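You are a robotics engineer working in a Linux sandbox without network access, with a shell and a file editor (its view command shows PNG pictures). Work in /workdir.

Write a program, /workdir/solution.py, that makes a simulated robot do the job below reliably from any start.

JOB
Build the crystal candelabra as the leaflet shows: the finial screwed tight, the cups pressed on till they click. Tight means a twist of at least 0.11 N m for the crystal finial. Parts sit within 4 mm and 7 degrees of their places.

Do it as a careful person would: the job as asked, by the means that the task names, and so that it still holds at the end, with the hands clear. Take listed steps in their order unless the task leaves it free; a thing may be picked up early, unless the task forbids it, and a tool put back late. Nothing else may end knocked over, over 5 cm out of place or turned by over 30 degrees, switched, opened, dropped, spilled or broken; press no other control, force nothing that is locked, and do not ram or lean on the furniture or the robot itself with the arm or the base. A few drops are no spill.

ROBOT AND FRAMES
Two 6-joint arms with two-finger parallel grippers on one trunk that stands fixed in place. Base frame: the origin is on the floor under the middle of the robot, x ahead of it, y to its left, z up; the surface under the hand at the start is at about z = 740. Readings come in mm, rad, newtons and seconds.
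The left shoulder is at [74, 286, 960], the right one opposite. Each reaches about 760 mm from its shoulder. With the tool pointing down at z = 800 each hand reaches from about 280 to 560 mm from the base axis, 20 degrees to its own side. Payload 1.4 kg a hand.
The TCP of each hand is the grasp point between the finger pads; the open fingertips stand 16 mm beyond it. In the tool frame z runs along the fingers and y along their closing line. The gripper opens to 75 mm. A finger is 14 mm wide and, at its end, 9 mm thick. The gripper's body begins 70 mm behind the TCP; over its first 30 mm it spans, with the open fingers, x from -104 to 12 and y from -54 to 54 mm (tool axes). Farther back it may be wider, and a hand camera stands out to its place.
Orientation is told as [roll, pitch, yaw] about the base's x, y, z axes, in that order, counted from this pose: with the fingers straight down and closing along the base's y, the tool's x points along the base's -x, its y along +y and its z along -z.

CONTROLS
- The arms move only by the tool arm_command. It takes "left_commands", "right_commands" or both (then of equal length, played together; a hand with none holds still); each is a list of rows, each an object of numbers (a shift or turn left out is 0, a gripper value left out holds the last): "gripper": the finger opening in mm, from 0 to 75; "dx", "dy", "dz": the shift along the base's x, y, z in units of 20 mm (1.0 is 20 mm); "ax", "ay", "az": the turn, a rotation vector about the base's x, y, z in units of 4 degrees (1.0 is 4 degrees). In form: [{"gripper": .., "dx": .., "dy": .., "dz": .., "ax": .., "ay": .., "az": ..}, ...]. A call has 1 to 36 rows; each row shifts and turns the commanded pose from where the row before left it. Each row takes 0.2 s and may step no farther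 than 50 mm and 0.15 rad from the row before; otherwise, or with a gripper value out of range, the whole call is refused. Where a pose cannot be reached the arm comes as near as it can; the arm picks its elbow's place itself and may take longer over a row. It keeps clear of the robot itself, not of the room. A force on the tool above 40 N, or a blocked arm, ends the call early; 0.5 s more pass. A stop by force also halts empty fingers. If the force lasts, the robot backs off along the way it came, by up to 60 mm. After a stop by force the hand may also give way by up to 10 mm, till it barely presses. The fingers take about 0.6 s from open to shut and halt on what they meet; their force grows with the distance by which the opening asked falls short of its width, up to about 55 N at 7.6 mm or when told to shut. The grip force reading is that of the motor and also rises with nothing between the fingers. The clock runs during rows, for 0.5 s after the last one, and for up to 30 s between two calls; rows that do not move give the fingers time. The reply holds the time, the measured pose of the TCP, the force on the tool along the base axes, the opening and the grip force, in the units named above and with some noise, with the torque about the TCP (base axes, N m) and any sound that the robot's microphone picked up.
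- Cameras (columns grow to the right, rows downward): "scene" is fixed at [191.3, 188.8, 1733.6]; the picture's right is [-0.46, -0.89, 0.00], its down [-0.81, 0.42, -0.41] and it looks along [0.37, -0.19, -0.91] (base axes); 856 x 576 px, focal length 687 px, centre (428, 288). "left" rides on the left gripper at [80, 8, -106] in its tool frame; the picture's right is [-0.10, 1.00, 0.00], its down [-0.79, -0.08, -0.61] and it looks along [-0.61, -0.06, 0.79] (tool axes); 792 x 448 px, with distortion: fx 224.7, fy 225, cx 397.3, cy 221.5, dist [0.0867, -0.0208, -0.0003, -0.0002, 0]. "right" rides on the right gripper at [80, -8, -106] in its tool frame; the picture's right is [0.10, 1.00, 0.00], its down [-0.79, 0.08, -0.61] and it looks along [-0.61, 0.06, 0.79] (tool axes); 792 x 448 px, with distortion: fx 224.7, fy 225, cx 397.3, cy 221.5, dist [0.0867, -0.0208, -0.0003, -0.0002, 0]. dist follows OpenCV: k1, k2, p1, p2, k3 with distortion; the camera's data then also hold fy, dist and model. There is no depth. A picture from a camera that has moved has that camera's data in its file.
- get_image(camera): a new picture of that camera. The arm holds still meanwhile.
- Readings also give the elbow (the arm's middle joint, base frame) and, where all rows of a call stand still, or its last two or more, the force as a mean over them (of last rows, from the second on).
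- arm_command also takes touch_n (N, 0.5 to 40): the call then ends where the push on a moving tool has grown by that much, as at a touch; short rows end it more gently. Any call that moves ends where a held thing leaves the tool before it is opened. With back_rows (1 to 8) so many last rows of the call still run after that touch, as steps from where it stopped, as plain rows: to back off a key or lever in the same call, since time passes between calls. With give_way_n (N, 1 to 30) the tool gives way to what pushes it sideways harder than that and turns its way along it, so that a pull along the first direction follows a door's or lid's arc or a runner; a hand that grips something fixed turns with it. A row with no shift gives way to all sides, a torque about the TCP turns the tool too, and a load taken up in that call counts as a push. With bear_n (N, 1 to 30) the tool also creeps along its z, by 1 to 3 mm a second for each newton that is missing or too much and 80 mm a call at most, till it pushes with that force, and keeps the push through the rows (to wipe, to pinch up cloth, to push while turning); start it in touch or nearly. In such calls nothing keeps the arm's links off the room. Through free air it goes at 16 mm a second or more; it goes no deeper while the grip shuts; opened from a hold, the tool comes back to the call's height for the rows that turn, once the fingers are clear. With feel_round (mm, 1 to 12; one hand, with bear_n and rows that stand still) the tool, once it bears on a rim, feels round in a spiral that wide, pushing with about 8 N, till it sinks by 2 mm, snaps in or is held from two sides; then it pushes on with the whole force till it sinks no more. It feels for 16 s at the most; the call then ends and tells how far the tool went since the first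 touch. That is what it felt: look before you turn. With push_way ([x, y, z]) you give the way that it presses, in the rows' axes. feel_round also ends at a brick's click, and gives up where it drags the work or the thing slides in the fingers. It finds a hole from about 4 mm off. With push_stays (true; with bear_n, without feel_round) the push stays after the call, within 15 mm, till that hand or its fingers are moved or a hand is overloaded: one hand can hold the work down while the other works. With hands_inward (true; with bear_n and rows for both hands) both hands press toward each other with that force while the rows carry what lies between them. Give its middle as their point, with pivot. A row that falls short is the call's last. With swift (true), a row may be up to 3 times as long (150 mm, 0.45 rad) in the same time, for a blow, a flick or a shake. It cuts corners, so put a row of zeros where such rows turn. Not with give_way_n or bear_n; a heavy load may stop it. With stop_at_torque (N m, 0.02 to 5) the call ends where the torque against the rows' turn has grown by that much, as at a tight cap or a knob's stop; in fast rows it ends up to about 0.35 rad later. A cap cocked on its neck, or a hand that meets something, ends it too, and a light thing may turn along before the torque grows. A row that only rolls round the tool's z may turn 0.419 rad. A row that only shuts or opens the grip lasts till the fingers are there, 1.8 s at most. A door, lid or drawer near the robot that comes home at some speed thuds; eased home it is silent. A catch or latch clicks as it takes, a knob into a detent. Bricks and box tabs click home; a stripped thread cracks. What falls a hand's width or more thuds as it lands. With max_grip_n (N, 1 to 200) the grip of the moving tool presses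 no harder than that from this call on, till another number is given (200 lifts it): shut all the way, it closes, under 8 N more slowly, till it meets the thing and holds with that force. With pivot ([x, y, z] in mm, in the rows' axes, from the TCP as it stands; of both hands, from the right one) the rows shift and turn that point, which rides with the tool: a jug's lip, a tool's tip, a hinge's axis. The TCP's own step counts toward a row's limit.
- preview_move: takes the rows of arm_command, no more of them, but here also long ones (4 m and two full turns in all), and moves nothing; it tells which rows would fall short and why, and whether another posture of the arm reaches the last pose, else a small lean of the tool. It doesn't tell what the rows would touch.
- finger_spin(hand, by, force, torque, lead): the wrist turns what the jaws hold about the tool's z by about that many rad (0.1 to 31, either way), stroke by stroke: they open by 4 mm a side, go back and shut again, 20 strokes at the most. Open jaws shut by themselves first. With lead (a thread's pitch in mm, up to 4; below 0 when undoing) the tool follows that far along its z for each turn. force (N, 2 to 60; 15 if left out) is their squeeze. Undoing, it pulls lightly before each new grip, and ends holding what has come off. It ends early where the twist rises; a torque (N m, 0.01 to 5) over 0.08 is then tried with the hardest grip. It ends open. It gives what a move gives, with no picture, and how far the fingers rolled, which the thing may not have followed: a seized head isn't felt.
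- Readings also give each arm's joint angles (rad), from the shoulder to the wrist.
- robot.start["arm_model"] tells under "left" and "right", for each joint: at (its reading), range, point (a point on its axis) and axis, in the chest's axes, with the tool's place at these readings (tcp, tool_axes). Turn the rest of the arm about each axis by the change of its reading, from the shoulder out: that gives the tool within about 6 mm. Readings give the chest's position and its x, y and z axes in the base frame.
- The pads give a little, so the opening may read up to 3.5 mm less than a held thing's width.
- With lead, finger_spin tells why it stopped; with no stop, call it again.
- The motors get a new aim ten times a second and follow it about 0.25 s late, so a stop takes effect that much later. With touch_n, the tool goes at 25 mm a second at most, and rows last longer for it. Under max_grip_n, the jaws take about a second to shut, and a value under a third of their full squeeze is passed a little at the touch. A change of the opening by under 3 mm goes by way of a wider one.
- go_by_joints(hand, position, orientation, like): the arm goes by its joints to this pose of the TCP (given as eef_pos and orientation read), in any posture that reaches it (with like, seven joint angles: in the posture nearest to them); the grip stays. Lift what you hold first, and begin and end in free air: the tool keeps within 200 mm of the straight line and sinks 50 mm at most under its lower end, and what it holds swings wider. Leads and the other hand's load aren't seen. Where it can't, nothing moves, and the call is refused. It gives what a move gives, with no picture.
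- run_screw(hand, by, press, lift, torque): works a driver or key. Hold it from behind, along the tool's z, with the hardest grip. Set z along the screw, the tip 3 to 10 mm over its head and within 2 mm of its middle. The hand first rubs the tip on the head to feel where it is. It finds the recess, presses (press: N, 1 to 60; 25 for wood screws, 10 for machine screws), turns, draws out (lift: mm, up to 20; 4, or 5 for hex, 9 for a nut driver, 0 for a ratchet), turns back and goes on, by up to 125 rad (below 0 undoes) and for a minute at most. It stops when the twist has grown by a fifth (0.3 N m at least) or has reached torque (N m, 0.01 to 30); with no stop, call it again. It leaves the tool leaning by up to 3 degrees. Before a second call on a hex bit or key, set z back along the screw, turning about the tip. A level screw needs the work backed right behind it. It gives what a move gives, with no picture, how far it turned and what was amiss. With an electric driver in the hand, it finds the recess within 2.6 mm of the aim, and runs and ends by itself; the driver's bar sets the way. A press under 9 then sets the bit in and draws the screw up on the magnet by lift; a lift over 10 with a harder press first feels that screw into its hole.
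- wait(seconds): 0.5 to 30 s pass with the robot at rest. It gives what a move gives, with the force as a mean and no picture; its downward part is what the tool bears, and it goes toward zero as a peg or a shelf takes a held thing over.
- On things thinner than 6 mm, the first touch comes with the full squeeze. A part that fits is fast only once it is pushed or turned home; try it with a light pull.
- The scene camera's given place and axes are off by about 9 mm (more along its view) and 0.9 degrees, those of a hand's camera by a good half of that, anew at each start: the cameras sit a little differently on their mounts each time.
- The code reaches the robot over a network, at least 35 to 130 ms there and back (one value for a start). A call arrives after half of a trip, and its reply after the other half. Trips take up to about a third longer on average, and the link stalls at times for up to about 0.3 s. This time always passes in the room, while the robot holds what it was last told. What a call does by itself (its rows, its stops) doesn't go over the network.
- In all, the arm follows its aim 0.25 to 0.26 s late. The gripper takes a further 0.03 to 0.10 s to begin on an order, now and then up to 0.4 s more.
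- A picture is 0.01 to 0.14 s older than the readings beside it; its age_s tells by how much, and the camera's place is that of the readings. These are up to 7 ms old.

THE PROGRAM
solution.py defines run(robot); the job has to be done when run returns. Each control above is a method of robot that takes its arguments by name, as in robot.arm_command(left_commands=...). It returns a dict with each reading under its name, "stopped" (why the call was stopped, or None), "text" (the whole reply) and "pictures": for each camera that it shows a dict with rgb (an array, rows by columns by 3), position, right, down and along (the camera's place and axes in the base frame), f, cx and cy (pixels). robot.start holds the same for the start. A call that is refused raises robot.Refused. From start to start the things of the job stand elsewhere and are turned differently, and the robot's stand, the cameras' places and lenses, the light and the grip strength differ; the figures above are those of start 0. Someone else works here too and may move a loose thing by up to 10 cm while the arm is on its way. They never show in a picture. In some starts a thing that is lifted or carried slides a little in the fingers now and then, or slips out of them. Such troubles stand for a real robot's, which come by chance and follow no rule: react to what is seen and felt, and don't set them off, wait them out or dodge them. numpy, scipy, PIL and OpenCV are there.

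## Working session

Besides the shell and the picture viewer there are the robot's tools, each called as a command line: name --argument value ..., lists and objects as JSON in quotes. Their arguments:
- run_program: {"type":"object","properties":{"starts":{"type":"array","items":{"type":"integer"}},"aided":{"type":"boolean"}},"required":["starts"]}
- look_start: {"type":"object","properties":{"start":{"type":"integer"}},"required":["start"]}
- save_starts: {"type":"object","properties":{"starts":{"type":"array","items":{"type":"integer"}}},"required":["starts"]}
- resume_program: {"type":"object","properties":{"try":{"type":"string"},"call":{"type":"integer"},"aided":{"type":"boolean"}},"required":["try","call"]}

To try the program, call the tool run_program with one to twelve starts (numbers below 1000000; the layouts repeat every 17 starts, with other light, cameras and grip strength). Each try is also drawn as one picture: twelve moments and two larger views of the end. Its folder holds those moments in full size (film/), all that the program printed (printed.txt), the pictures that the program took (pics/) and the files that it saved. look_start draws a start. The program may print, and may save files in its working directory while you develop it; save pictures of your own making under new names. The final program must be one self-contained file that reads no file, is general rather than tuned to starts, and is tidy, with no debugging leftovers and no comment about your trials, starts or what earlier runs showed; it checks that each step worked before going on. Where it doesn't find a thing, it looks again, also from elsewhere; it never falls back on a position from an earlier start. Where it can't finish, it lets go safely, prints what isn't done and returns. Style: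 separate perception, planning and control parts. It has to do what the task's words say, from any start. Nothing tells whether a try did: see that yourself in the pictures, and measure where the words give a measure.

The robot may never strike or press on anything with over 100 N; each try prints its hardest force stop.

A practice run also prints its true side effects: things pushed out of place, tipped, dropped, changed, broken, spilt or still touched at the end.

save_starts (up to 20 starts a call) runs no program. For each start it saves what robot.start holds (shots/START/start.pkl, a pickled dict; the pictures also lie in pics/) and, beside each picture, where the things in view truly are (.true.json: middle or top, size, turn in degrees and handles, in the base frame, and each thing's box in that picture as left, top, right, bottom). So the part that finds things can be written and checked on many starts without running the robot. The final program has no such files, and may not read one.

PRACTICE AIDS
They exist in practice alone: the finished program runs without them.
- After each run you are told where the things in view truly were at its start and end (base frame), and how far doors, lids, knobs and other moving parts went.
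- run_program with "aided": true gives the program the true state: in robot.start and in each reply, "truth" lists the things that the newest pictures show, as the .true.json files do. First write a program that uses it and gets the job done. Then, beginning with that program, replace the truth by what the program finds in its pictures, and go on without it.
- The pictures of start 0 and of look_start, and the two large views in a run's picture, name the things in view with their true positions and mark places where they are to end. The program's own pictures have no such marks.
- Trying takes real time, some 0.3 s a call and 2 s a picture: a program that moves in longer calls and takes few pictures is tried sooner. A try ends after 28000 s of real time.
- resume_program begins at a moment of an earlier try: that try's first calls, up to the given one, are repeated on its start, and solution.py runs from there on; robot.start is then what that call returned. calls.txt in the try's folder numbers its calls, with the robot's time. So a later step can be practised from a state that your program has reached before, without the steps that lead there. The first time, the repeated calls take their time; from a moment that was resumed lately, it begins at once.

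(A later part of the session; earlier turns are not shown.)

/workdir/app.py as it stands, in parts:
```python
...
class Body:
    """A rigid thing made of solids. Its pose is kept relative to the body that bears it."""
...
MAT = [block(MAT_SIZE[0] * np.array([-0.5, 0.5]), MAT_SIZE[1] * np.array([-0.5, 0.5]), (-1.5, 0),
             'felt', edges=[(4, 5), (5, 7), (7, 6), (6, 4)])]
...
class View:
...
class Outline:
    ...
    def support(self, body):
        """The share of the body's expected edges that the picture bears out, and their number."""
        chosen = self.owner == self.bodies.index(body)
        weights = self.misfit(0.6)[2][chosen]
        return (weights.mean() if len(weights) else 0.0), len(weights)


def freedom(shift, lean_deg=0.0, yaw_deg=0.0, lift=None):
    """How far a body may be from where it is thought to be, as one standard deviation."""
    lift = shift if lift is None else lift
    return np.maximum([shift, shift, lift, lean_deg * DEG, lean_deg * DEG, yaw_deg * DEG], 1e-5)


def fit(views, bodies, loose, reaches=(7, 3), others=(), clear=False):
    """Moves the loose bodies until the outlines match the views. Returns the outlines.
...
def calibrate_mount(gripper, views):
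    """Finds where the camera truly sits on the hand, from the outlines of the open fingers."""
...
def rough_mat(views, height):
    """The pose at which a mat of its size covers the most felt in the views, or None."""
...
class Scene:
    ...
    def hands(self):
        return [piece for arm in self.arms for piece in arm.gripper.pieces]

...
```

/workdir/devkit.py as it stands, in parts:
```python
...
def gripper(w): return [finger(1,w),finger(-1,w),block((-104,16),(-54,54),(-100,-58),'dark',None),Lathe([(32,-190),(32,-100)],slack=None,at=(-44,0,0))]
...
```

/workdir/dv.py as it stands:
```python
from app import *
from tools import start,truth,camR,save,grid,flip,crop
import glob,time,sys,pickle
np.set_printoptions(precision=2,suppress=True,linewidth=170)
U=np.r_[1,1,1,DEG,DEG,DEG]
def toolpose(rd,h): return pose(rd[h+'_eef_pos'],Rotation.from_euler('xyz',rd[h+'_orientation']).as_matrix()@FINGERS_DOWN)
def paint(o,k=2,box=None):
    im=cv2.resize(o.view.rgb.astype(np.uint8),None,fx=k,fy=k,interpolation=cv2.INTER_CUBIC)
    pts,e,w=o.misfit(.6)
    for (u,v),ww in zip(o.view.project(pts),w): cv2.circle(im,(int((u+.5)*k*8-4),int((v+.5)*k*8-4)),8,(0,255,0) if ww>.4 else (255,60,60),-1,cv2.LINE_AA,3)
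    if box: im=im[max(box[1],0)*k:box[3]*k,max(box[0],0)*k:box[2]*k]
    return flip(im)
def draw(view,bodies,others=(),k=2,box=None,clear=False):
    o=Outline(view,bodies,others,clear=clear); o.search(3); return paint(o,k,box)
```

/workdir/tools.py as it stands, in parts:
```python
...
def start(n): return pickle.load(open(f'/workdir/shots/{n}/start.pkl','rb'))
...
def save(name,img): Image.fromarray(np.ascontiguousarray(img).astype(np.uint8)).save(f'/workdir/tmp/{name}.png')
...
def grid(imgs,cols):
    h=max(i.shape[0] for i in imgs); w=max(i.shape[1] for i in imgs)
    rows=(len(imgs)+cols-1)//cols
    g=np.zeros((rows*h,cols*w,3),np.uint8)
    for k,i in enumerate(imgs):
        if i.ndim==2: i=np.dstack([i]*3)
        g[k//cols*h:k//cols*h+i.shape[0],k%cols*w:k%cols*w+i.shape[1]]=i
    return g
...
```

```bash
                clouds.append(place(thing.world, thing.kind.skin))
        for other in scene.arms:
            if other_hand and other is not arm:
                clouds.append(place(other.gripper.world, other.gripper.skin(other.width)))
        self.points = np.vstack(clouds)
        self.corners = np.vstack([place(frame, hull.corners) for frame, hull in self.shells])

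    def clearance(self, hand):
        """The distance from the hand in that pose to the nearest thing."""
        points = unplace(hand, self.points)
        beyond = unplace(self.scene.mat.world, place(hand, self.corners))[:, 0].max()
        nearest = min(60.0, MAT_SIZE[0] / 2 + 70 - beyond)
        for frame, hull in self.shells:
            local = unplace(frame, points)
            local = local[((local - hull.centre) ** 2).sum(axis=1) < (hull.radius + nearest) ** 2]
            if len(local):
                nearest = min(nearest, hull.distance(local).min())
        return nearest

    def height(self, hand):
        return place(hand, self.corners)[:, 2].min() - self.scene.level

    def strain(self, poses):
        """A cost for working in these poses: high near the joints' stops or near other things."""
        margin = 1.0
        for hand in poses:
            margin = min(margin, self.arm.margin(hand))
            if margin < 0.02:
                return np.inf
        gap = min(self.clearance(hand) for hand in poses)
        return 0.1 / min(margin, 0.5) + 12 / min(gap, 25) if gap > 1.5 else np.inf

    def route(self, goal):
        """The shortest clear way to the goal through a few raised or drawn-in poses."""
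        start = self.arm.gripper.world
        gap = min(16, self.clearance(start) - 1, self.clearance(goal) - 1)
        floor = min(20, self.height(start) - 1, self.height(goal) - 1)
        inward = [unit((self.arm.shoulder - end[:3, 3]) * (1, 1, 0)) for end in (start, goal)]
        tops = max(start[2, 3], goal[2, 3]) + np.array([0, 35, 70, 120])
        sides = [[end] + [shifted(end, UP * max(top - end[2, 3], 0) + way * back)
                          for top in (0, *tops) for back in (0, 70, 140) if top > end[2, 3] or back]
                 for end, way in zip((start, goal), inward)]
        ways = [[start, a, b, goal] for a in sides[0] for b in sides[1]]
        ways.sort(key=lambda way: sum(np.linalg.norm(a[:3, 3] - b[:3, 3]) + 10 * (a is not b)
                                      for a, b in zip(way, way[1:])))
        known = {}

        def clear(a, b):
            if (id(a), id(b)) not in known:
                known[id(a), id(b)] = a is b or (
                    all(self.height(hand) > floor and self.clearance(hand) > gap
                        for hand in between(a, b, 14))
                    and all(self.arm.margin(hand) > 0 for hand in between(a, b, 70)))
            return known[id(a), id(b)]

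        for _, a, b, _ in ways:
            if clear(start, a) and clear(b, goal) and clear(a, b):
                return [hand for hand in (a, b) if hand is not start and hand is not goal] + [goal]
        raise Trouble(f'the {self.arm.side} hand has no clear way')


class Seat:
    """A place for one part of a kind on the thing that bears it.

    The part's base enters depth above its place and is let go release above it.
    """

    def __init__(self, kind, bearer, local, depth, tilts, release=None):
        self.kind, self.bearer, self.local, self.depth = kind, bearer, local, depth
        self.tilts = np.array(tilts) * DEG
        self.part = None

    @property
    def world(self):
        return self.bearer.world @ self.local

    def point(self, height=0.0):
        return place(self.world, UP * height)

    def release(self, tilt):
        """How far above its place the part is let go, for the rod must not meet the hand."""
        if self.kind not in BEADS:
            return 0.0
        room = 56 / np.cos(tilt) + self.kind.grip_height + self.kind.grip_depth * np.cos(tilt)
        return max(0.0, self.depth - room)


class Stance:
    """Which arm moves a part, how its hand is tilted, and its yaw at either end."""

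    def __init__(self, arm, tilt, pick_yaw, seat_yaw):
        self.arm, self.tilt, self.pick_yaw, self.seat_yaw = arm, tilt, pick_yaw, seat_yaw


LOOK_HEIGHT, HOVER = 55.0, 12.0


def pick_poses(part, yaw, tilt):
    grip = grip_pose(part.kind, part.position, yaw, tilt)
    return [raised(grip, max(LOOK_HEIGHT, part.kind.sunk + 15)), raised(grip, 25), grip]


def seat_poses(seat, yaw, tilt):
    low = grip_pose(seat.kind, seat.point(seat.release(tilt)), yaw, tilt)
    high = grip_pose(seat.kind, seat.point(seat.depth + HOVER), yaw, tilt)
    return [high, *between(high, low, 30), drawn_back(low, 45)]


def yaws_towards(arm, point):
    radial = np.arctan2(*(point - arm.shoulder)[1::-1])
    return [(radial + off, 0.5 * off ** 2) for off in np.arange(-72, 73, 12) * DEG]


def choose_stance(scene, part, seat):
    """The easiest way for either arm to take the part to its seat."""
    kind, options = part.kind, []
    for arm in scene.arms:
        at_part = Space(scene, arm, kind.width + 20, [part], other_hand=False)
        at_seat = Space(scene, arm, kind.width + 12, [part], other_hand=False)
        for rank, tilt in enumerate(seat.tilts):
            picks = [(cost + at_part.strain(pick_poses(part, yaw, tilt)), yaw)
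                     for yaw, cost in yaws_towards(arm, part.position)]
            picks = sorted(pick for pick in picks if np.isfinite(pick[0]))
            for pick_cost, pick_yaw in picks if kind.yaw_period else picks[:1]:
                yaws = yaws_towards(arm, seat.point())
                if kind.yaw_period:
                    radial = yaws[len(yaws) // 2][0]
                    off = wrapped(pick_yaw + yaw_of(seat.world) - yaw_of(part.world) - radial,
                                  kind.yaw_period)
                    yaws = [(radial + off, 0.5 * off ** 2)]
                options += [(0.15 * rank + pick_cost + cost + at_seat.strain(seat_poses(seat, yaw, tilt)),
                             Stance(arm, tilt, pick_yaw, yaw)) for yaw, cost in yaws]
    cost, stance = min(options, key=lambda option: option[0], default=(np.inf, None))
    if not np.isfinite(cost):
        raise Trouble(f'no hand can take the {part.name} to its place')
    stance.cost = cost
    return stance


def choose_watch_pose(scene, arm, worker, poses, opening, points):
    """A pose from which the arm's camera sees the points across the working hand's line of sight.

    The working hand goes through the poses, and works in the first.
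    """
    target = points.mean(axis=0)
    sweep_points = np.vstack([place(hand, worker.gripper.skin(opening)) for hand in poses])
    space = Space(scene, arm, FULL_OPENING, other_hand=False, points=np.vstack([sweep_points, points]))
    covers = [Body('', [hull], poses[0] @ frame) for frame, hull in worker.gripper.shells(opening)]
    covers += [thing for thing in scene.things if worker.gripper not in thing.lineage()]
    other_sight = unit((target - place(poses[0], worker.gripper.camera.local[:3, 3])) * (1, 1, 0))
    options = [arm.gripper.world]
    for yaw, _ in yaws_towards(arm, target)[1::2] + yaws_towards(arm, target)[6:7]:
        for tilt, back, up in ((25, 70, 50), (25, 105, 70), (35, 80, 30), (35, 115, 50),
                               (35, 150, 70)):
            options.append(pose(target - heading(yaw) * back + UP * up, tool_axes(yaw, tilt * DEG)))
    costs = []
    for hand in options:
        eye = hand @ arm.gripper.camera.local
        sight = target - eye[:3, 3]
        cost = (np.linalg.norm(sight) / 120 + 2.5 * (unit(sight * (1, 1, 0)) @ other_sight) ** 2
                + 6 * (1 - unit(sight) @ eye[:3, 2]) - 0.3 * (hand is options[0]))
        costs.append(cost)
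    best = (np.inf, None)
    for i in np.argsort(costs):
        hand = options[i]
        if costs[i] < best[0] and space.clearance(hand) > 22 and arm.margin(hand) > 0.03:
            own = [Body('', [hull], hand @ frame) for frame, hull in arm.gripper.shells(FULL_OPENING)[1:]]
            hidden = behind(place(hand, arm.gripper.camera.local[:3, 3]), points, covers + own)
            best = min(best, (costs[i] + 3 * hidden.mean(), hand), key=lambda option: option[0])
    if best[1] is None:
        raise Trouble(f'the {arm.side} hand finds no place to watch from')
    return best[1]


E
cat > src/60_control.py <<'E'
# ========================================================================== control


class Link:
    """The robot, and its latest readings."""

    def __init__(self, robot):
        self.robot, self.readings = robot, robot.start

    def command(self, **arguments):
        try:
            self.readings = self.robot.arm_command(**arguments)
        except self.robot.Refused as refusal:
            raise Trouble(f'the robot refused a move: {refusal}')
        return self.readings['stopped']

    def picture(self, camera):
        return self.robot.get_image(camera=camera)['pictures'][camera]


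class Arm:
    """One arm. It takes true poses in the scene's frame and allows for its own errors."""

    MAX_ROWS = 36

    def __init__(self, link, side):
        self.link, self.side = link, side
        self.chain = Chain(link.readings, side)
        self.shoulder = self.chain.points[0]
        self.deviation = Deviation(self.chain)
        self.aim = self.reading
        picture = link.readings['pictures'][side]
        axes = turn(rotvec_of(np.array([picture[key] for key in ('right', 'down', 'along')]).T))
        self.gripper = Gripper(side, self.reading, pose(picture['position'], axes))

    def read(self, name):
        return np.array(self.link.readings[f'{self.side}_{name}'], float)

    @property
    def reading(self):
        return pose(self.read('eef_pos'),
                    Rotation.from_euler('xyz', self.read('orientation')).as_matrix() @ FINGERS_DOWN)

    @property
    def angles(self):
        return self.read('joint angles')[self.chain.used]

    @property
    def width(self):
        return float(self.read('width'))

    def refresh(self):
        self.gripper.world = stepped(self.reading, self.deviation.at(self.angles)[0])
        self.gripper.open_to(self.width)

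    def doubt(self):
        return 1.5 * self.deviation.at(self.angles)[1] + freedom(0.7, 0.15, 0.15)

    def learn(self):
        """Takes the gripper's present pose as what a picture has shown."""
        self.deviation.learn(self.angles, difference(self.gripper.world, self.reading),
                             self.gripper.doubt)

    def _solve(self, hand):
        """The reading and the joint angles at which the hand truly has that pose."""
        angles = self.angles
        for _ in range(2):
            reading = stepped(hand, -self.deviation.at(angles)[0])
            solved = self.chain.solve(reading, angles)
            if solved is None:
                return reading, None
            angles = solved
        return stepped(hand, -self.deviation.at(angles)[0]), angles

    def margin(self, hand):
        angles = self._solve(hand)[1]
        return -1.0 if angles is None else self.chain.margin(angles)

    def play(self, aims, grip=None, **options):
        """Sends one row for each aim. Returns why the robot stopped early, if it did."""
        stopped = None
        while aims and not stopped:
            rows = []
            for aim in aims[:self.MAX_ROWS]:
                step = difference(aim, self.aim) / np.repeat([20, 4 * DEG], 3)
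                rows.append(dict(zip(('dx', 'dy', 'dz', 'ax', 'ay', 'az'), map(float, step))))
                self.aim = aim
            if grip is not None:
                rows[0]['gripper'] = float(np.clip(grip, 0, FULL_OPENING))
            aims = aims[self.MAX_ROWS:]
            stopped = self.link.command(**{f'{self.side}_commands': rows}, **options)
        if stopped:
            self.aim = self.reading
        self.refresh()
        return stopped

    def move(self, poses, pace=30.0, grip=None, **options):
        """Goes through the poses by at most pace a row, setting off and arriving gently."""
        aims = [self.aim]
        for hand in poses:
            start, step = aims[-1], difference(self._solve(hand)[0], aims[-1])
            count = len(between(start, stepped(start, step), pace))
            shares = np.r_[0.5, np.ones(count - 1), 0.5] if count > 1 else np.ones(1)
            aims += [stepped(start, step * share) for share in np.cumsum(shares) / shares.sum()]
        return self.play(aims[1:], grip, **options)

    def nudge(self, step, pace=8.0, **options):
        """Moves the aim by that shift and turn, keeping whatever lag the joints have."""
        return self.play(between(self.aim, stepped(self.aim, step), pace), **options)

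    def settle(self, hand, tolerance=0.6, tries=4):
        """Makes up for the joints' friction until the hand is in that pose."""
        wanted = self._solve(hand)[0]
        for _ in range(tries):
            error = difference(wanted, self.reading)
            if np.linalg.norm(error * np.repeat([1, 60], 3)) < tolerance:
                break
            if np.linalg.norm(difference(stepped(self.aim, error), wanted)[:3]) > 16:
                raise Trouble(f'the {self.side} hand does not follow')
            stopped = self.nudge(error)
            if stopped:
                raise Trouble(f'the {self.side} hand stopped: {stopped}')

    def set_grip(self, width, **options):
        return self.play([self.aim], width, **options)


E
python3 - <<'E'
s=open('/workdir/src/20_kit.py').read()
s=s.replace('''    @property
    def pieces(self):
        return [self, self.camera] + self.fingers
''','''    @property
    def pieces(self):
        return [self, self.camera] + self.fingers

    def shells(self, width):
        """The hand's hulls, each with its pose in the tool frame. The camera's comes first."""
        return ([(self.camera.local, self.camera.solids[0])]
                + [(np.eye(4), hull) for hull in self.solids]
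                + [(pose((0, sign * width / 2, 0)), finger.solids[0])
                   for finger, sign in zip(self.fingers, (1, -1))])

    def skin(self, width):
        return np.vstack([place(frame, hull.skin()) for frame, hull in self.shells(width)])
''')
s=s.replace("MAT_SIZE = np.array([295.7, 696.0])","MAT_SIZE = np.array([295.7, 696.0])\nTABLE_HEIGHT = 745.0")
open('/workdir/src/20_kit.py','w').write(s)
s=open('/workdir/src/10_geometry.py').read()
s=s.replace('''        lines = [spread(a, b, 16.0) for a in self.corners for b in self.corners
                 if tuple(a) < tuple(b)]
        return np.vstack([self.corners] + lines)''','''        lines = [spread(self.corners[a], self.corners[b], 14.0) for a, b in self.lines]
        return np.vstack([self.corners] + lines)

    def distance(self, points):
        """A lower bound of the points' distance from the solid, negative inside it."""
        return (points @ self.planes[:, :3].T + self.planes[:, 3]).max(axis=1)''')
s=s.replace('''        if edges is not None:
''','''        self.lines = {tuple(sorted(np.delete(face, k))) for face in hull.simplices for k in range(3)}
        if edges is not None:
''')
s=s.replace("    return Rotation.from_matrix(rotation).as_rotvec()","    return cv2.Rodrigues(np.ascontiguousarray(rotation))[0].ravel()")
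open('/workdir/src/10_geometry.py','w').write(s)
s=open('/workdir/src/30_fit.py').read()
a=s.index('    def hidden(self'); b=s.index('class Outline')
s=s[:a]+'''    def hidden(self, points, bodies, owners=None):
        bodies = [None if body is self.camera else body for body in [*bodies, *self.covers]]
        return behind(self.camera.position, points, bodies, owners)


def behind(viewpoint, points, bodies, owners=None):
    """Which of the points lie behind one of the bodies. Owners tells whose point each is."""
    hidden = np.zeros(len(points), bool)
    distance = np.linalg.norm(points - viewpoint, axis=1)
    for index, body in enumerate(bodies):
        if body is None:
            continue
        frame = body.world
        eye, local = unplace(frame, viewpoint), unplace(frame, points)
        rays = (local - eye) / distance[:, None]
        own = owners == index if owners is not None else np.zeros(len(points), bool)
        for solid in body.solids:
            if solid.hollow:
                continue
            offset = solid.centre - eye
            along = np.clip(rays @ offset, 0, distance)
            near = offset @ offset - 2 * along * (rays @ offset) + along ** 2
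            near = (near < (solid.radius + 3) ** 2) & ~hidden
            for chosen, grow in ((near & own, -0.3), (near & ~own, 1.2)):
                if chosen.any():
                    ends = local[chosen] - rays[chosen] * (1.0 if grow < 0 else 6.0)
                    hidden[chosen] = solid.hides(eye, ends, grow)
    return hidden


'''+s[b:]
s=s.replace('''    """One picture, with the body that stands for its camera."""

    def __init__(self, picture, camera):
        self.camera = camera
''','''    """One picture, with the body that stands for its camera and those that cover part of it."""

    def __init__(self, picture, camera):
        self.camera, self.covers = camera, []
''')
open('/workdir/src/30_fit.py','w').write(s)
s=open('/workdir/src/38_scene.py').read()
s=s.replace("blind_spots(view, view.covers + self.things)","blind_spots(view, self.things)")
open('/workdir/src/38_scene.py','w').write(s)
s=open('/workdir/src/35_find.py').read()
s=s.replace("def candidates(views, blinds, kind, floor, others, area=None):","def candidates(views, blinds, kind, floor, others, area):").replace("    area = MAT_SIZE / 2 + 40 if area is None else area\n","")
s=s.replace("outline = Outline(view, [body], spacing=4)","outline = Outline(view, [body], spacing=4, clear=len(body.solids) < 3)")
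open('/workdir/src/35_find.py','w').write(s)
E
cat > src/70_job.py <<'E'
# ========================================================================== the job


class Builder:
    """Takes the leaflet's steps one by one, and checks each."""

    def __init__(self, robot):
        self.link = Link(robot)
        self.arms = [Arm(self.link, side) for side in ('left', 'right')]
        self.scene = Scene(self.link, self.arms)
        self.seats = []

    def other(self, arm):
        return self.arms[arm is self.arms[0]]

    def travel(self, arm, goal, grip=None):
        space = Space(self.scene, arm, None if grip is None else max(grip, arm.width))
        loaded = any(thing.parent is arm.gripper for thing in self.scene.things)
        stopped = arm.move(space.route(goal), 26 if loaded else 40, grip)
        if stopped:
            raise Trouble(f'the {arm.side} hand stopped on its way: {stopped}')

    def prepare(self):
        """Calibrates the cameras, and finds the mat and the kit."""
        scene, pictures = self.scene, self.link.readings['pictures']
        views = [View(pictures[arm.side], arm.gripper.camera) for arm in self.arms]
        for arm, view in zip(self.arms, views):
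            if calibrate_mount(arm.gripper, [view]) < 0.5:
                raise Trouble(f'the {arm.side} fingers are not made out')
        if not scene.find_mat(views):
            raise Trouble('the mat is not found')
        views = []
        for across in (230, 110):
            for arm, sign in zip(self.arms, (1, -1)):
                spot = place(scene.mat.world, (-110 if across > 200 else -130, sign * across, 215))
                yaw = yaw_of(scene.mat.world) - sign * (0 if across > 200 else 10 * DEG)
                self.travel(arm, pose(spot, tool_axes(yaw, 18 * DEG)), 20)
            views += [scene.snapshot(arm) for arm in self.arms]
        scene.take_stock(views, {kind: kind.count for kind in (FOOT, RACK, CROWN, DROP, CANDLE, FINIAL, CUP) + BEADS})
        self.foot, self.crown = scene.of_kind(FOOT)[0], scene.of_kind(CROWN)[0]
        height = COLLAR_HEIGHT
        for kind in BEADS + (CROWN,):
            self.seats.append(Seat(kind, self.foot, pose(UP * height), ROD_HEIGHT - height,
                                   (35, 40, 30) if kind is CROWN else (45, 40, 35)))
            height += kind.height
        self.seats.append(Seat(FINIAL, self.foot, pose(UP * height), ROD_HEIGHT - height, (40, 35, 45)))

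    def pick(self, stance, part):
        arm, kind = stance.arm, part.kind
        self.travel(arm, pick_poses(part, stance.pick_yaw, stance.tilt)[0], kind.width + 20)
        outlines = self.scene.look([arm], {part: freedom(4, 0, 3 if kind.yaw_period else 0, lift=0)}, (16, 8, 3))
        if mean_support(outlines, part) < Scene.SEEN:
            raise Trouble(f'the {part.name} is not where it was')
        grip = grip_pose(kind, part.position, stance.pick_yaw, stance.tilt)
        arm.move([raised(grip, 6)], 16)
        arm.settle(raised(grip, 6), 1.0)
        outlines = self.scene.look([arm], {part: freedom(0.7, 0, 1 if kind.yaw_period else 0, lift=0)})
        if mean_support(outlines, part) < Scene.SEEN:
            raise Trouble(f'the {part.name} is not between the fingers')
        arm.settle(grip_pose(kind, part.position, stance.pick_yaw, stance.tilt), 0.8)
        arm.set_grip(0, max_grip_n=kind.squeeze)
        if abs(arm.width - kind.width) > 5:
            raise Trouble(f'the fingers closed to {arm.width} mm on the {part.name}')
        part.rest_on(arm.gripper)
        part.local[1, 3] = 0
        stopped = arm.move([raised(arm.gripper.world, kind.sunk + 25)], 10)
        if stopped:
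            raise Trouble(stopped)

    def align(self, stance, part, seat, gap):
        """Brings the part that the hand holds over its seat, gap above where it enters."""
        arm = stance.arm
        for turn_number in range(6):
            slip = freedom(2.5, 3, 3) if turn_number == 0 else freedom(1, 1, 1)
            if not part.kind.yaw_period:
                slip[5] = 1e-5
            outlines = self.scene.look(self.arms, {part: slip, self.foot: freedom(1, lift=0)})
            if mean_support(outlines, part) < Scene.SEEN:
                raise Trouble(f'the {part.name} is not seen in the hand')
            error = part.position - seat.point(seat.depth + gap)
            print('align', np.round(error, 2), round(lean_of(part.world) / DEG, 1))
            if np.linalg.norm(error[:2]) < 0.6 and abs(error[2]) < 2:
                return
            arm.settle(carrying(arm.gripper.world, part, seat.point(seat.depth + gap)), 0.45, 5)

    def bring(self, part, seat):
        stance = choose_stance(self.scene, part, seat)
        arm, kind = stance.arm, part.kind
        print(part.name, arm.side, np.round(np.degrees([stance.tilt, stance.pick_yaw, stance.seat_yaw])), round(stance.cost, 2))
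        poses = seat_poses(seat, stance.seat_yaw, stance.tilt)
        points = np.array([seat.point(seat.depth + height) for height in np.linspace(-10, kind.height + 5, 8)])
        watch = choose_watch_pose(self.scene, self.other(arm), arm, poses + pick_poses(part, stance.pick_yaw, stance.tilt),
                                  kind.width + 12, np.vstack([points + 8 * heading(a) for a in range(0, 6)]))
        if watch is not self.other(arm).gripper.world:
            self.travel(self.other(arm), watch, FULL_OPENING)
        self.pick(stance, part)
        self.travel(arm, carrying(poses[0], part, seat.point(seat.depth + HOVER)))
        self.align(stance, part, seat, 4)
        return stance

    def thread(self, seat):
        part = self.scene.of_kind(seat.kind)[0]
        stance = self.bring(part, seat)
        arm = stance.arm
        arm.nudge(np.r_[0, 0, -14, 0, 0, 0], 3)
        low = carrying(arm.gripper.world, part, seat.point(seat.release(stance.tilt) + 1))
        arm.nudge(np.r_[0, 0, low[2, 3] - arm.gripper.world[2, 3], 0, 0, 0], 6)
        self.scene.look(self.arms, {part: freedom(1, 1, 1), self.foot: freedom(1, 0.5, lift=0)})
        arm.set_grip(part.kind.width + 12)
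        part.rest_on(self.foot, seat.local)
        arm.move([drawn_back(arm.gripper.world, 45)], 16)
        self.scene.look(self.arms, {part: freedom(1, 1, 3 if part is self.crown else 0), self.foot: freedom(1, lift=0)})
        seat.part = part
E
cat > devrun.py <<'E'
import sys,os,pickle,time,json,traceback,glob
sys.path.insert(0,'/workdir')
import numpy as np
import app, devhook
def run(robot):
    devhook.main(robot)
E
cat > devhook.py <<'E'
import os,pickle,time,json,traceback,glob,sys
import numpy as np, cv2
import app
from app import *
np.set_printoptions(precision=1,suppress=True,linewidth=200)
U=np.r_[1,1,1,DEG,DEG,DEG]
S=dict(calls=0,truth=None,looks=0,b=None,t0=time.time())
LOG=None
def log(*a):
    print(*a,file=LOG,flush=True)
def say(*a):
    print(*a); log('##',*a)
app.print=say
class Spy:
    def __init__(s,r): s.r=r; s.start=r.start; s.Refused=r.Refused; S['truth']=r.start.get('truth')
    def __getattr__(s,name):
        f=getattr(s.r,name)
        def call(**k):
            rep=f(**k); S['calls']+=1
            if rep.get('truth'): S['truth']=rep['truth']
            if name!='get_image':
                for h in('left','right'):
                    if h+'_commands' in k or k.get('hand')==h or name=='wait':
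                        rows=k.get(h+'_commands',[]); d=np.array([[r.get(x,0) for x in('dx','dy','dz','ax','ay','az')] for r in rows]).reshape(-1,6).sum(0)*np.repeat([20,4],3)
                        arm=[a for a in S['b'].arms if a.side==h][0] if S['b'] else None
                        rd=pose(rep[h+'_eef_pos'],Rotation.from_euler('xyz',rep[h+'_orientation']).as_matrix()@FINGERS_DOWN)
                        log(f"{S['calls']} t{rep['t']} {h[0]} n{len(rows)} d{d} at{rd[:3,3]} lag{difference(rd,arm.aim)/U if arm else ''} F{rep[h+'_contact_force']} T{rep[h+'_ft_torque']} w{rep[h+'_width']} g{rep[h+'_grip_force']}",{a:b for a,b in k.items() if 'commands' not in a} or '',rep['stopped'] or '',[l for l in rep['text'].split('\n') if any(x in l.lower() for x in('sound','click','thud','heard','crack'))] or '')
                S.setdefault('replies',[]).append((S['calls'],k,{a:b for a,b in rep.items() if a!='pictures'}))
            return rep
        return call
def paint(o,k=2):
    im=cv2.resize(o.view.rgb.astype(np.uint8),None,fx=k,fy=k,interpolation=cv2.INTER_CUBIC)
    pts,e,w=o.misfit(.6)
    for (u,v),ww in zip(o.view.project(pts),w): cv2.circle(im,(int((u+.5)*k*8-4),int((v+.5)*k*8-4)),7,(0,255,0) if ww>.4 else (255,60,60),-1,cv2.LINE_AA,3)
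    return im[::-1,::-1]
KEY={'foot':'foot','crown':'crown'}
def true_err(body,foot):
    T=S['truth']
    if not T or foot is None: return ''
    f=[t for t in T if 'foot' in t['name']]; c=[t for t in T if body.name in t['name']]
    if not f or not c: return ''
    mine=place(body.world,UP*body.kind.height/2)-place(foot.world,UP*90)
    t=min(c,key=lambda t:np.linalg.norm(np.subtract(t['centre'],f[0]['centre'])-mine))
    return f"err{mine-np.subtract(t['centre'],f[0]['centre'])} true{t['centre']} tilt{t['tilt']} yaw{t['yaw']}"
def dump(obj,path):
    b=S['b']; r=b.link.robot; rd=b.link.readings; b.link.robot=None; b.link.readings={k:v for k,v in rd.items() if k!='pictures'}
    class P(pickle.Pickler):
        def persistent_id(s,o):
            if isinstance(o,Kind): return [k for k,v in vars(app).items() if v is o][0]
            if isinstance(o,(Lathe,Hull)):
                for k,v in vars(app).items():
                    if isinstance(v,Kind) and any(o is x for x in v.solids): return (k,[o is x for x in v.solids].index(True))
    with open(path,'wb') as f: P(f).dump(obj)
    b.link.robot=r; b.link.readings=rd
def load(path):
    class Q(pickle.Unpickler):
        def persistent_load(s,p):
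            if isinstance(p,str): return getattr(app,p)
            L=getattr(app,p[0]).solids; return L[min(p[1],len(L)-1)]
    obj=Q(open(path,'rb')).load()
    b=obj[0] if isinstance(obj,tuple) else obj
    for t in b.scene.things: t.solids=list(t.kind.solids)
    return obj
_look=Scene.look; _pic=Link.picture
def picture(self,c):
    p=_pic(self,c); S['pics'][c]=dict(p); return p
def look(self,arms,loose=None,*a,**k):
    S['looks']+=1; n=S['looks']; S['pics']={}; pred=[x.gripper.world for x in arms]; before={b:b.local.copy() for b in loose or {}}; t=time.process_time()
    dump((S['b'],arms,loose,a,k,S['truth']),f'looks/{n:03d}.pkl')
    out=_look(self,arms,loose,*a,**k); t=time.process_time()-t
    for c,p in S['pics'].items(): p['rgb']=cv2.imencode('.png',p['rgb'],[cv2.IMWRITE_PNG_COMPRESSION,1])[1]
    pickle.dump((S['pics'],S['truth']),open(f'looks/{n:03d}.pics','wb'))
    cv2.imwrite(f'looks/{n:03d}.jpg',np.vstack([paint(o) for o in out])[...,::-1],[cv2.IMWRITE_JPEG_QUALITY,88])
    log(f"  LOOK {n} cpu{t:.1f}",*[f"{x.side[0]} q{o.misfit(.6)[2].mean():.2f}/{len(o.points)} d{difference(x.gripper.world,p)/U}" for x,o,p in zip(arms,out,pred)])
    foot=(self.of_kind(FOOT)+[None])[0]
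    for b in loose or {}:
        par=b.parent.world if b.parent else np.eye(4)
        log(f"     {b.name}",*[f"{o.support(b)[0]:.2f}/{o.support(b)[1]}" for o in out],f"moved{difference(b.world,par@before[b])/U} +-{b.doubt/U} at{b.position} lean{lean_of(b.world)/DEG:.1f}",true_err(b,foot) if b is not foot else [ (t['centre'],t['yaw'],t['tilt']) for t in S['truth'] or [] if 'foot' in t['name']])
    return out
def checkpoint(name):
    dump(S['b'],f"state_{S['calls']}_{name}.pkl"); say('checkpoint',name,'call',S['calls'],'t',S['b'].link.readings['t'],'real',round(time.time()-S['t0']))
def resume(robot,run,call):
    f=glob.glob(f'/workdir/runs/{run:03d}_*/state_{call}_*.pkl')[0]; b=load(f); b.link.robot=robot; S['calls']=call; S['b']=b
    if 'left_eef_pos' in robot.start: b.link.readings=robot.start
    return b
def main(robot):
    global LOG
    LOG=open('dev.log','w'); os.makedirs('looks',exist_ok=True); Scene.look=look; Link.picture=picture; S['t0']=time.time()
    g={}; exec(open('/workdir/plan.py').read(),g)
    try: g['go'](Spy(robot))
    except Exception: say(traceback.format_exc())
    finally:
        pickle.dump(S.get('replies',[]),open('replies.pkl','wb'))
        if S['b']: checkpoint('end')
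E
cat > plan.py <<'E'
from devhook import *
def go(robot):
    b=S['b']=Builder(robot); b.prepare()
    for t in b.scene.things: say(t.name,t.position,round(yaw_of(t.world)/DEG),round(t.score,2),true_err(t,b.foot) if t.kind is not RACK else '')
    checkpoint('stock')
    for s in b.seats[:4]:
        b.thread(s); checkpoint(s.kind.name.split()[-2 if ' bead' in s.kind.name else -1])
E
python3 build.py dev; export OMP_NUM_THREADS=1 OPENBLAS_NUM_THREADS=1; cat > t6.py <<'E'
from dv import *
class R:
    Refused=Exception
for n in [0,2,3,5,7,12,15,38,1003,1005]:
    R.start=start(n); b=Builder(R); t=time.time()
    V=[View(R.start['pictures'][a.side],a.gripper.camera) for a in b.arms]
    for a,v in zip(b.arms,V): calibrate_mount(a.gripper,[v])
    ok=b.scene.find_mat(V); T=truth(n); f=[x for x in T if 'foot' in x['name']][0]
    print(n,ok,b.scene.mat.position-f['centre']+(0,0,90),round(yaw_of(b.scene.mat.world)/DEG-f['yaw']-90,1),[difference(a.gripper.world,a.reading)/U for a in b.arms],round(time.time()-t,1))
    for v,a in zip(V,b.arms):
        v.camera=Body('c',world=v.camera.world); v.covers=[p for p in b.scene.hands() if p is not a.gripper.camera]
    t=time.time(); b.scene.take_stock(V,{k:k.count for k in (FOOT, RACK, CROWN, DROP, CANDLE, FINIAL, CUP) + BEADS})
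    print('   ',round(time.time()-t,1),[(x.name[-6:],*np.round(unplace(b.scene.mat.world,x.position)[:2]+(495,-5)).astype(int).tolist(),round(float(x.score),2)) for x in b.scene.things])
E
python3 t6.py
```

```text
0 True [ 17.69 -29.59  -6.7 ] -1.0 [array([ -0.05,  -2.45, -10.55,   0.59,   1.86,  -0.41]), array([-0.51,  2.56, 11.47, -3.35, -5.63,  0.47])] 1.4
    136.3 [('foot', 473, 5, 0.36), ('rack', 577, -201, 0.41), ('crown', 533, 256, 0.48), ('candle', 659, -174, 0.36), ('candle', 665, -236, 0.36), ('candle', 656, -113, 0.35), ('candle', 636, -235, 0.33), ('le cup', 479, -126, 0.55), ('le cup', 484, -186, 0.54), ('l bead', 362, 297, 0.49), ('le cup', 489, -246, 0.42), ('spacer', 378, 224, 0.42), ('le cup', 403, -216, 0.41), ('finial', 364, -224, 0.38), ('l bead', 381, 163, 0.37)]
2 True [ 8.02  8.34 -0.44] -0.9 [array([ 0.5 ,  0.57,  0.56, -3.39, -0.9 ,  0.19]), array([-0.38, -0.24, -1.2 , -2.59, -0.17,  0.68])] 1.0
    87.3 [('foot', 496, -7, 0.5), ('rack', 537, -235, 0.54), ('crown', 540, 230, 0.61), ('l bead', 390, 295, 0.52), ('le cup', 458, -209, 0.5), ('spacer', 390, 219, 0.5), ('finial', 382, -233, 0.49), ('le cup', 457, -265, 0.48), ('le cup', 457, -153, 0.44), ('l bead', 390, 149, 0.44)]
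3 True [-3.31 -8.62 -6.5 ] 0.5 [array([-2.76, -2.02, -6.56,  0.45,  2.8 , -3.14]), array([ 3.04,  2.1 ,  7.43, -0.59,  2.47, -1.06])] 1.3
    105.1 [('foot', 497, -5, 0.49), ('rack', 550, -222, 0.48), ('crown', 542, 236, 0.59), ('l bead', 390, 295, 0.61), ('le cup', 467, -140, 0.57), ('le cup', 468, -255, 0.56), ('le cup', 467, -197, 0.56), ('spacer', 391, 221, 0.52), ('l bead', 393, 158, 0.49), ('finial', 384, -230, 0.43), ('le cup', 471, -313, 0.35)]Traceback (most recent call last):
  File "/workdir/t6.py", line 9, in <module>
    print(n,ok,b.scene.mat.position-f['centre']+(0,0,90),round(yaw_of(b.scene.mat.world)/DEG-f['yaw']-90,1),[difference(a.gripper.world,a.reading)/U for a in b.arms],round(time.time()-t,1))
               ^^^^^^^^^^^^^^^^^^^^
AttributeError: 'NoneType' object has no attribute 'position'
```

```bash
cd /workdir; export OMP_NUM_THREADS=1 OPENBLAS_NUM_THREADS=1; cat > t6.py <<'E'
from dv import *
import app
class R:
    Refused=Exception
out=[]
for n in [0,3,5]:
    R.start=start(n); b=Builder(R); t=time.time()
    V=[View(R.start['pictures'][a.side],a.gripper.camera) for a in b.arms]
    for a,v in zip(b.arms,V): calibrate_mount(a.gripper,[v])
    rough=rough_mat(V,745); mat=Body('mat',MAT,rough)
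    loose = {mat: freedom(60, 0, 8, lift=12), **{arm.gripper: freedom(6, 3, 3) for arm in b.arms}}
    O = fit(V, [mat], loose, (50, 30, 16, 8, 3), b.scene.hands())
    out+=[paint(o)[200:800] for o in O]; print([o.support(mat) for o in O])
save('a',cv2.resize(grid(out,2),None,fx=.6,fy=.6,interpolation=cv2.INTER_AREA))
E
python3 t6.py
```

```text
[(np.float64(0.4203938291807405), 132), (np.float64(0.1761940639688236), 199)]
[(np.float64(0.7870513118750949), 86), (np.float64(0.2011809984905616), 121)]
[(0.0, 0), (np.float64(0.5793986644564041), 56)]
```

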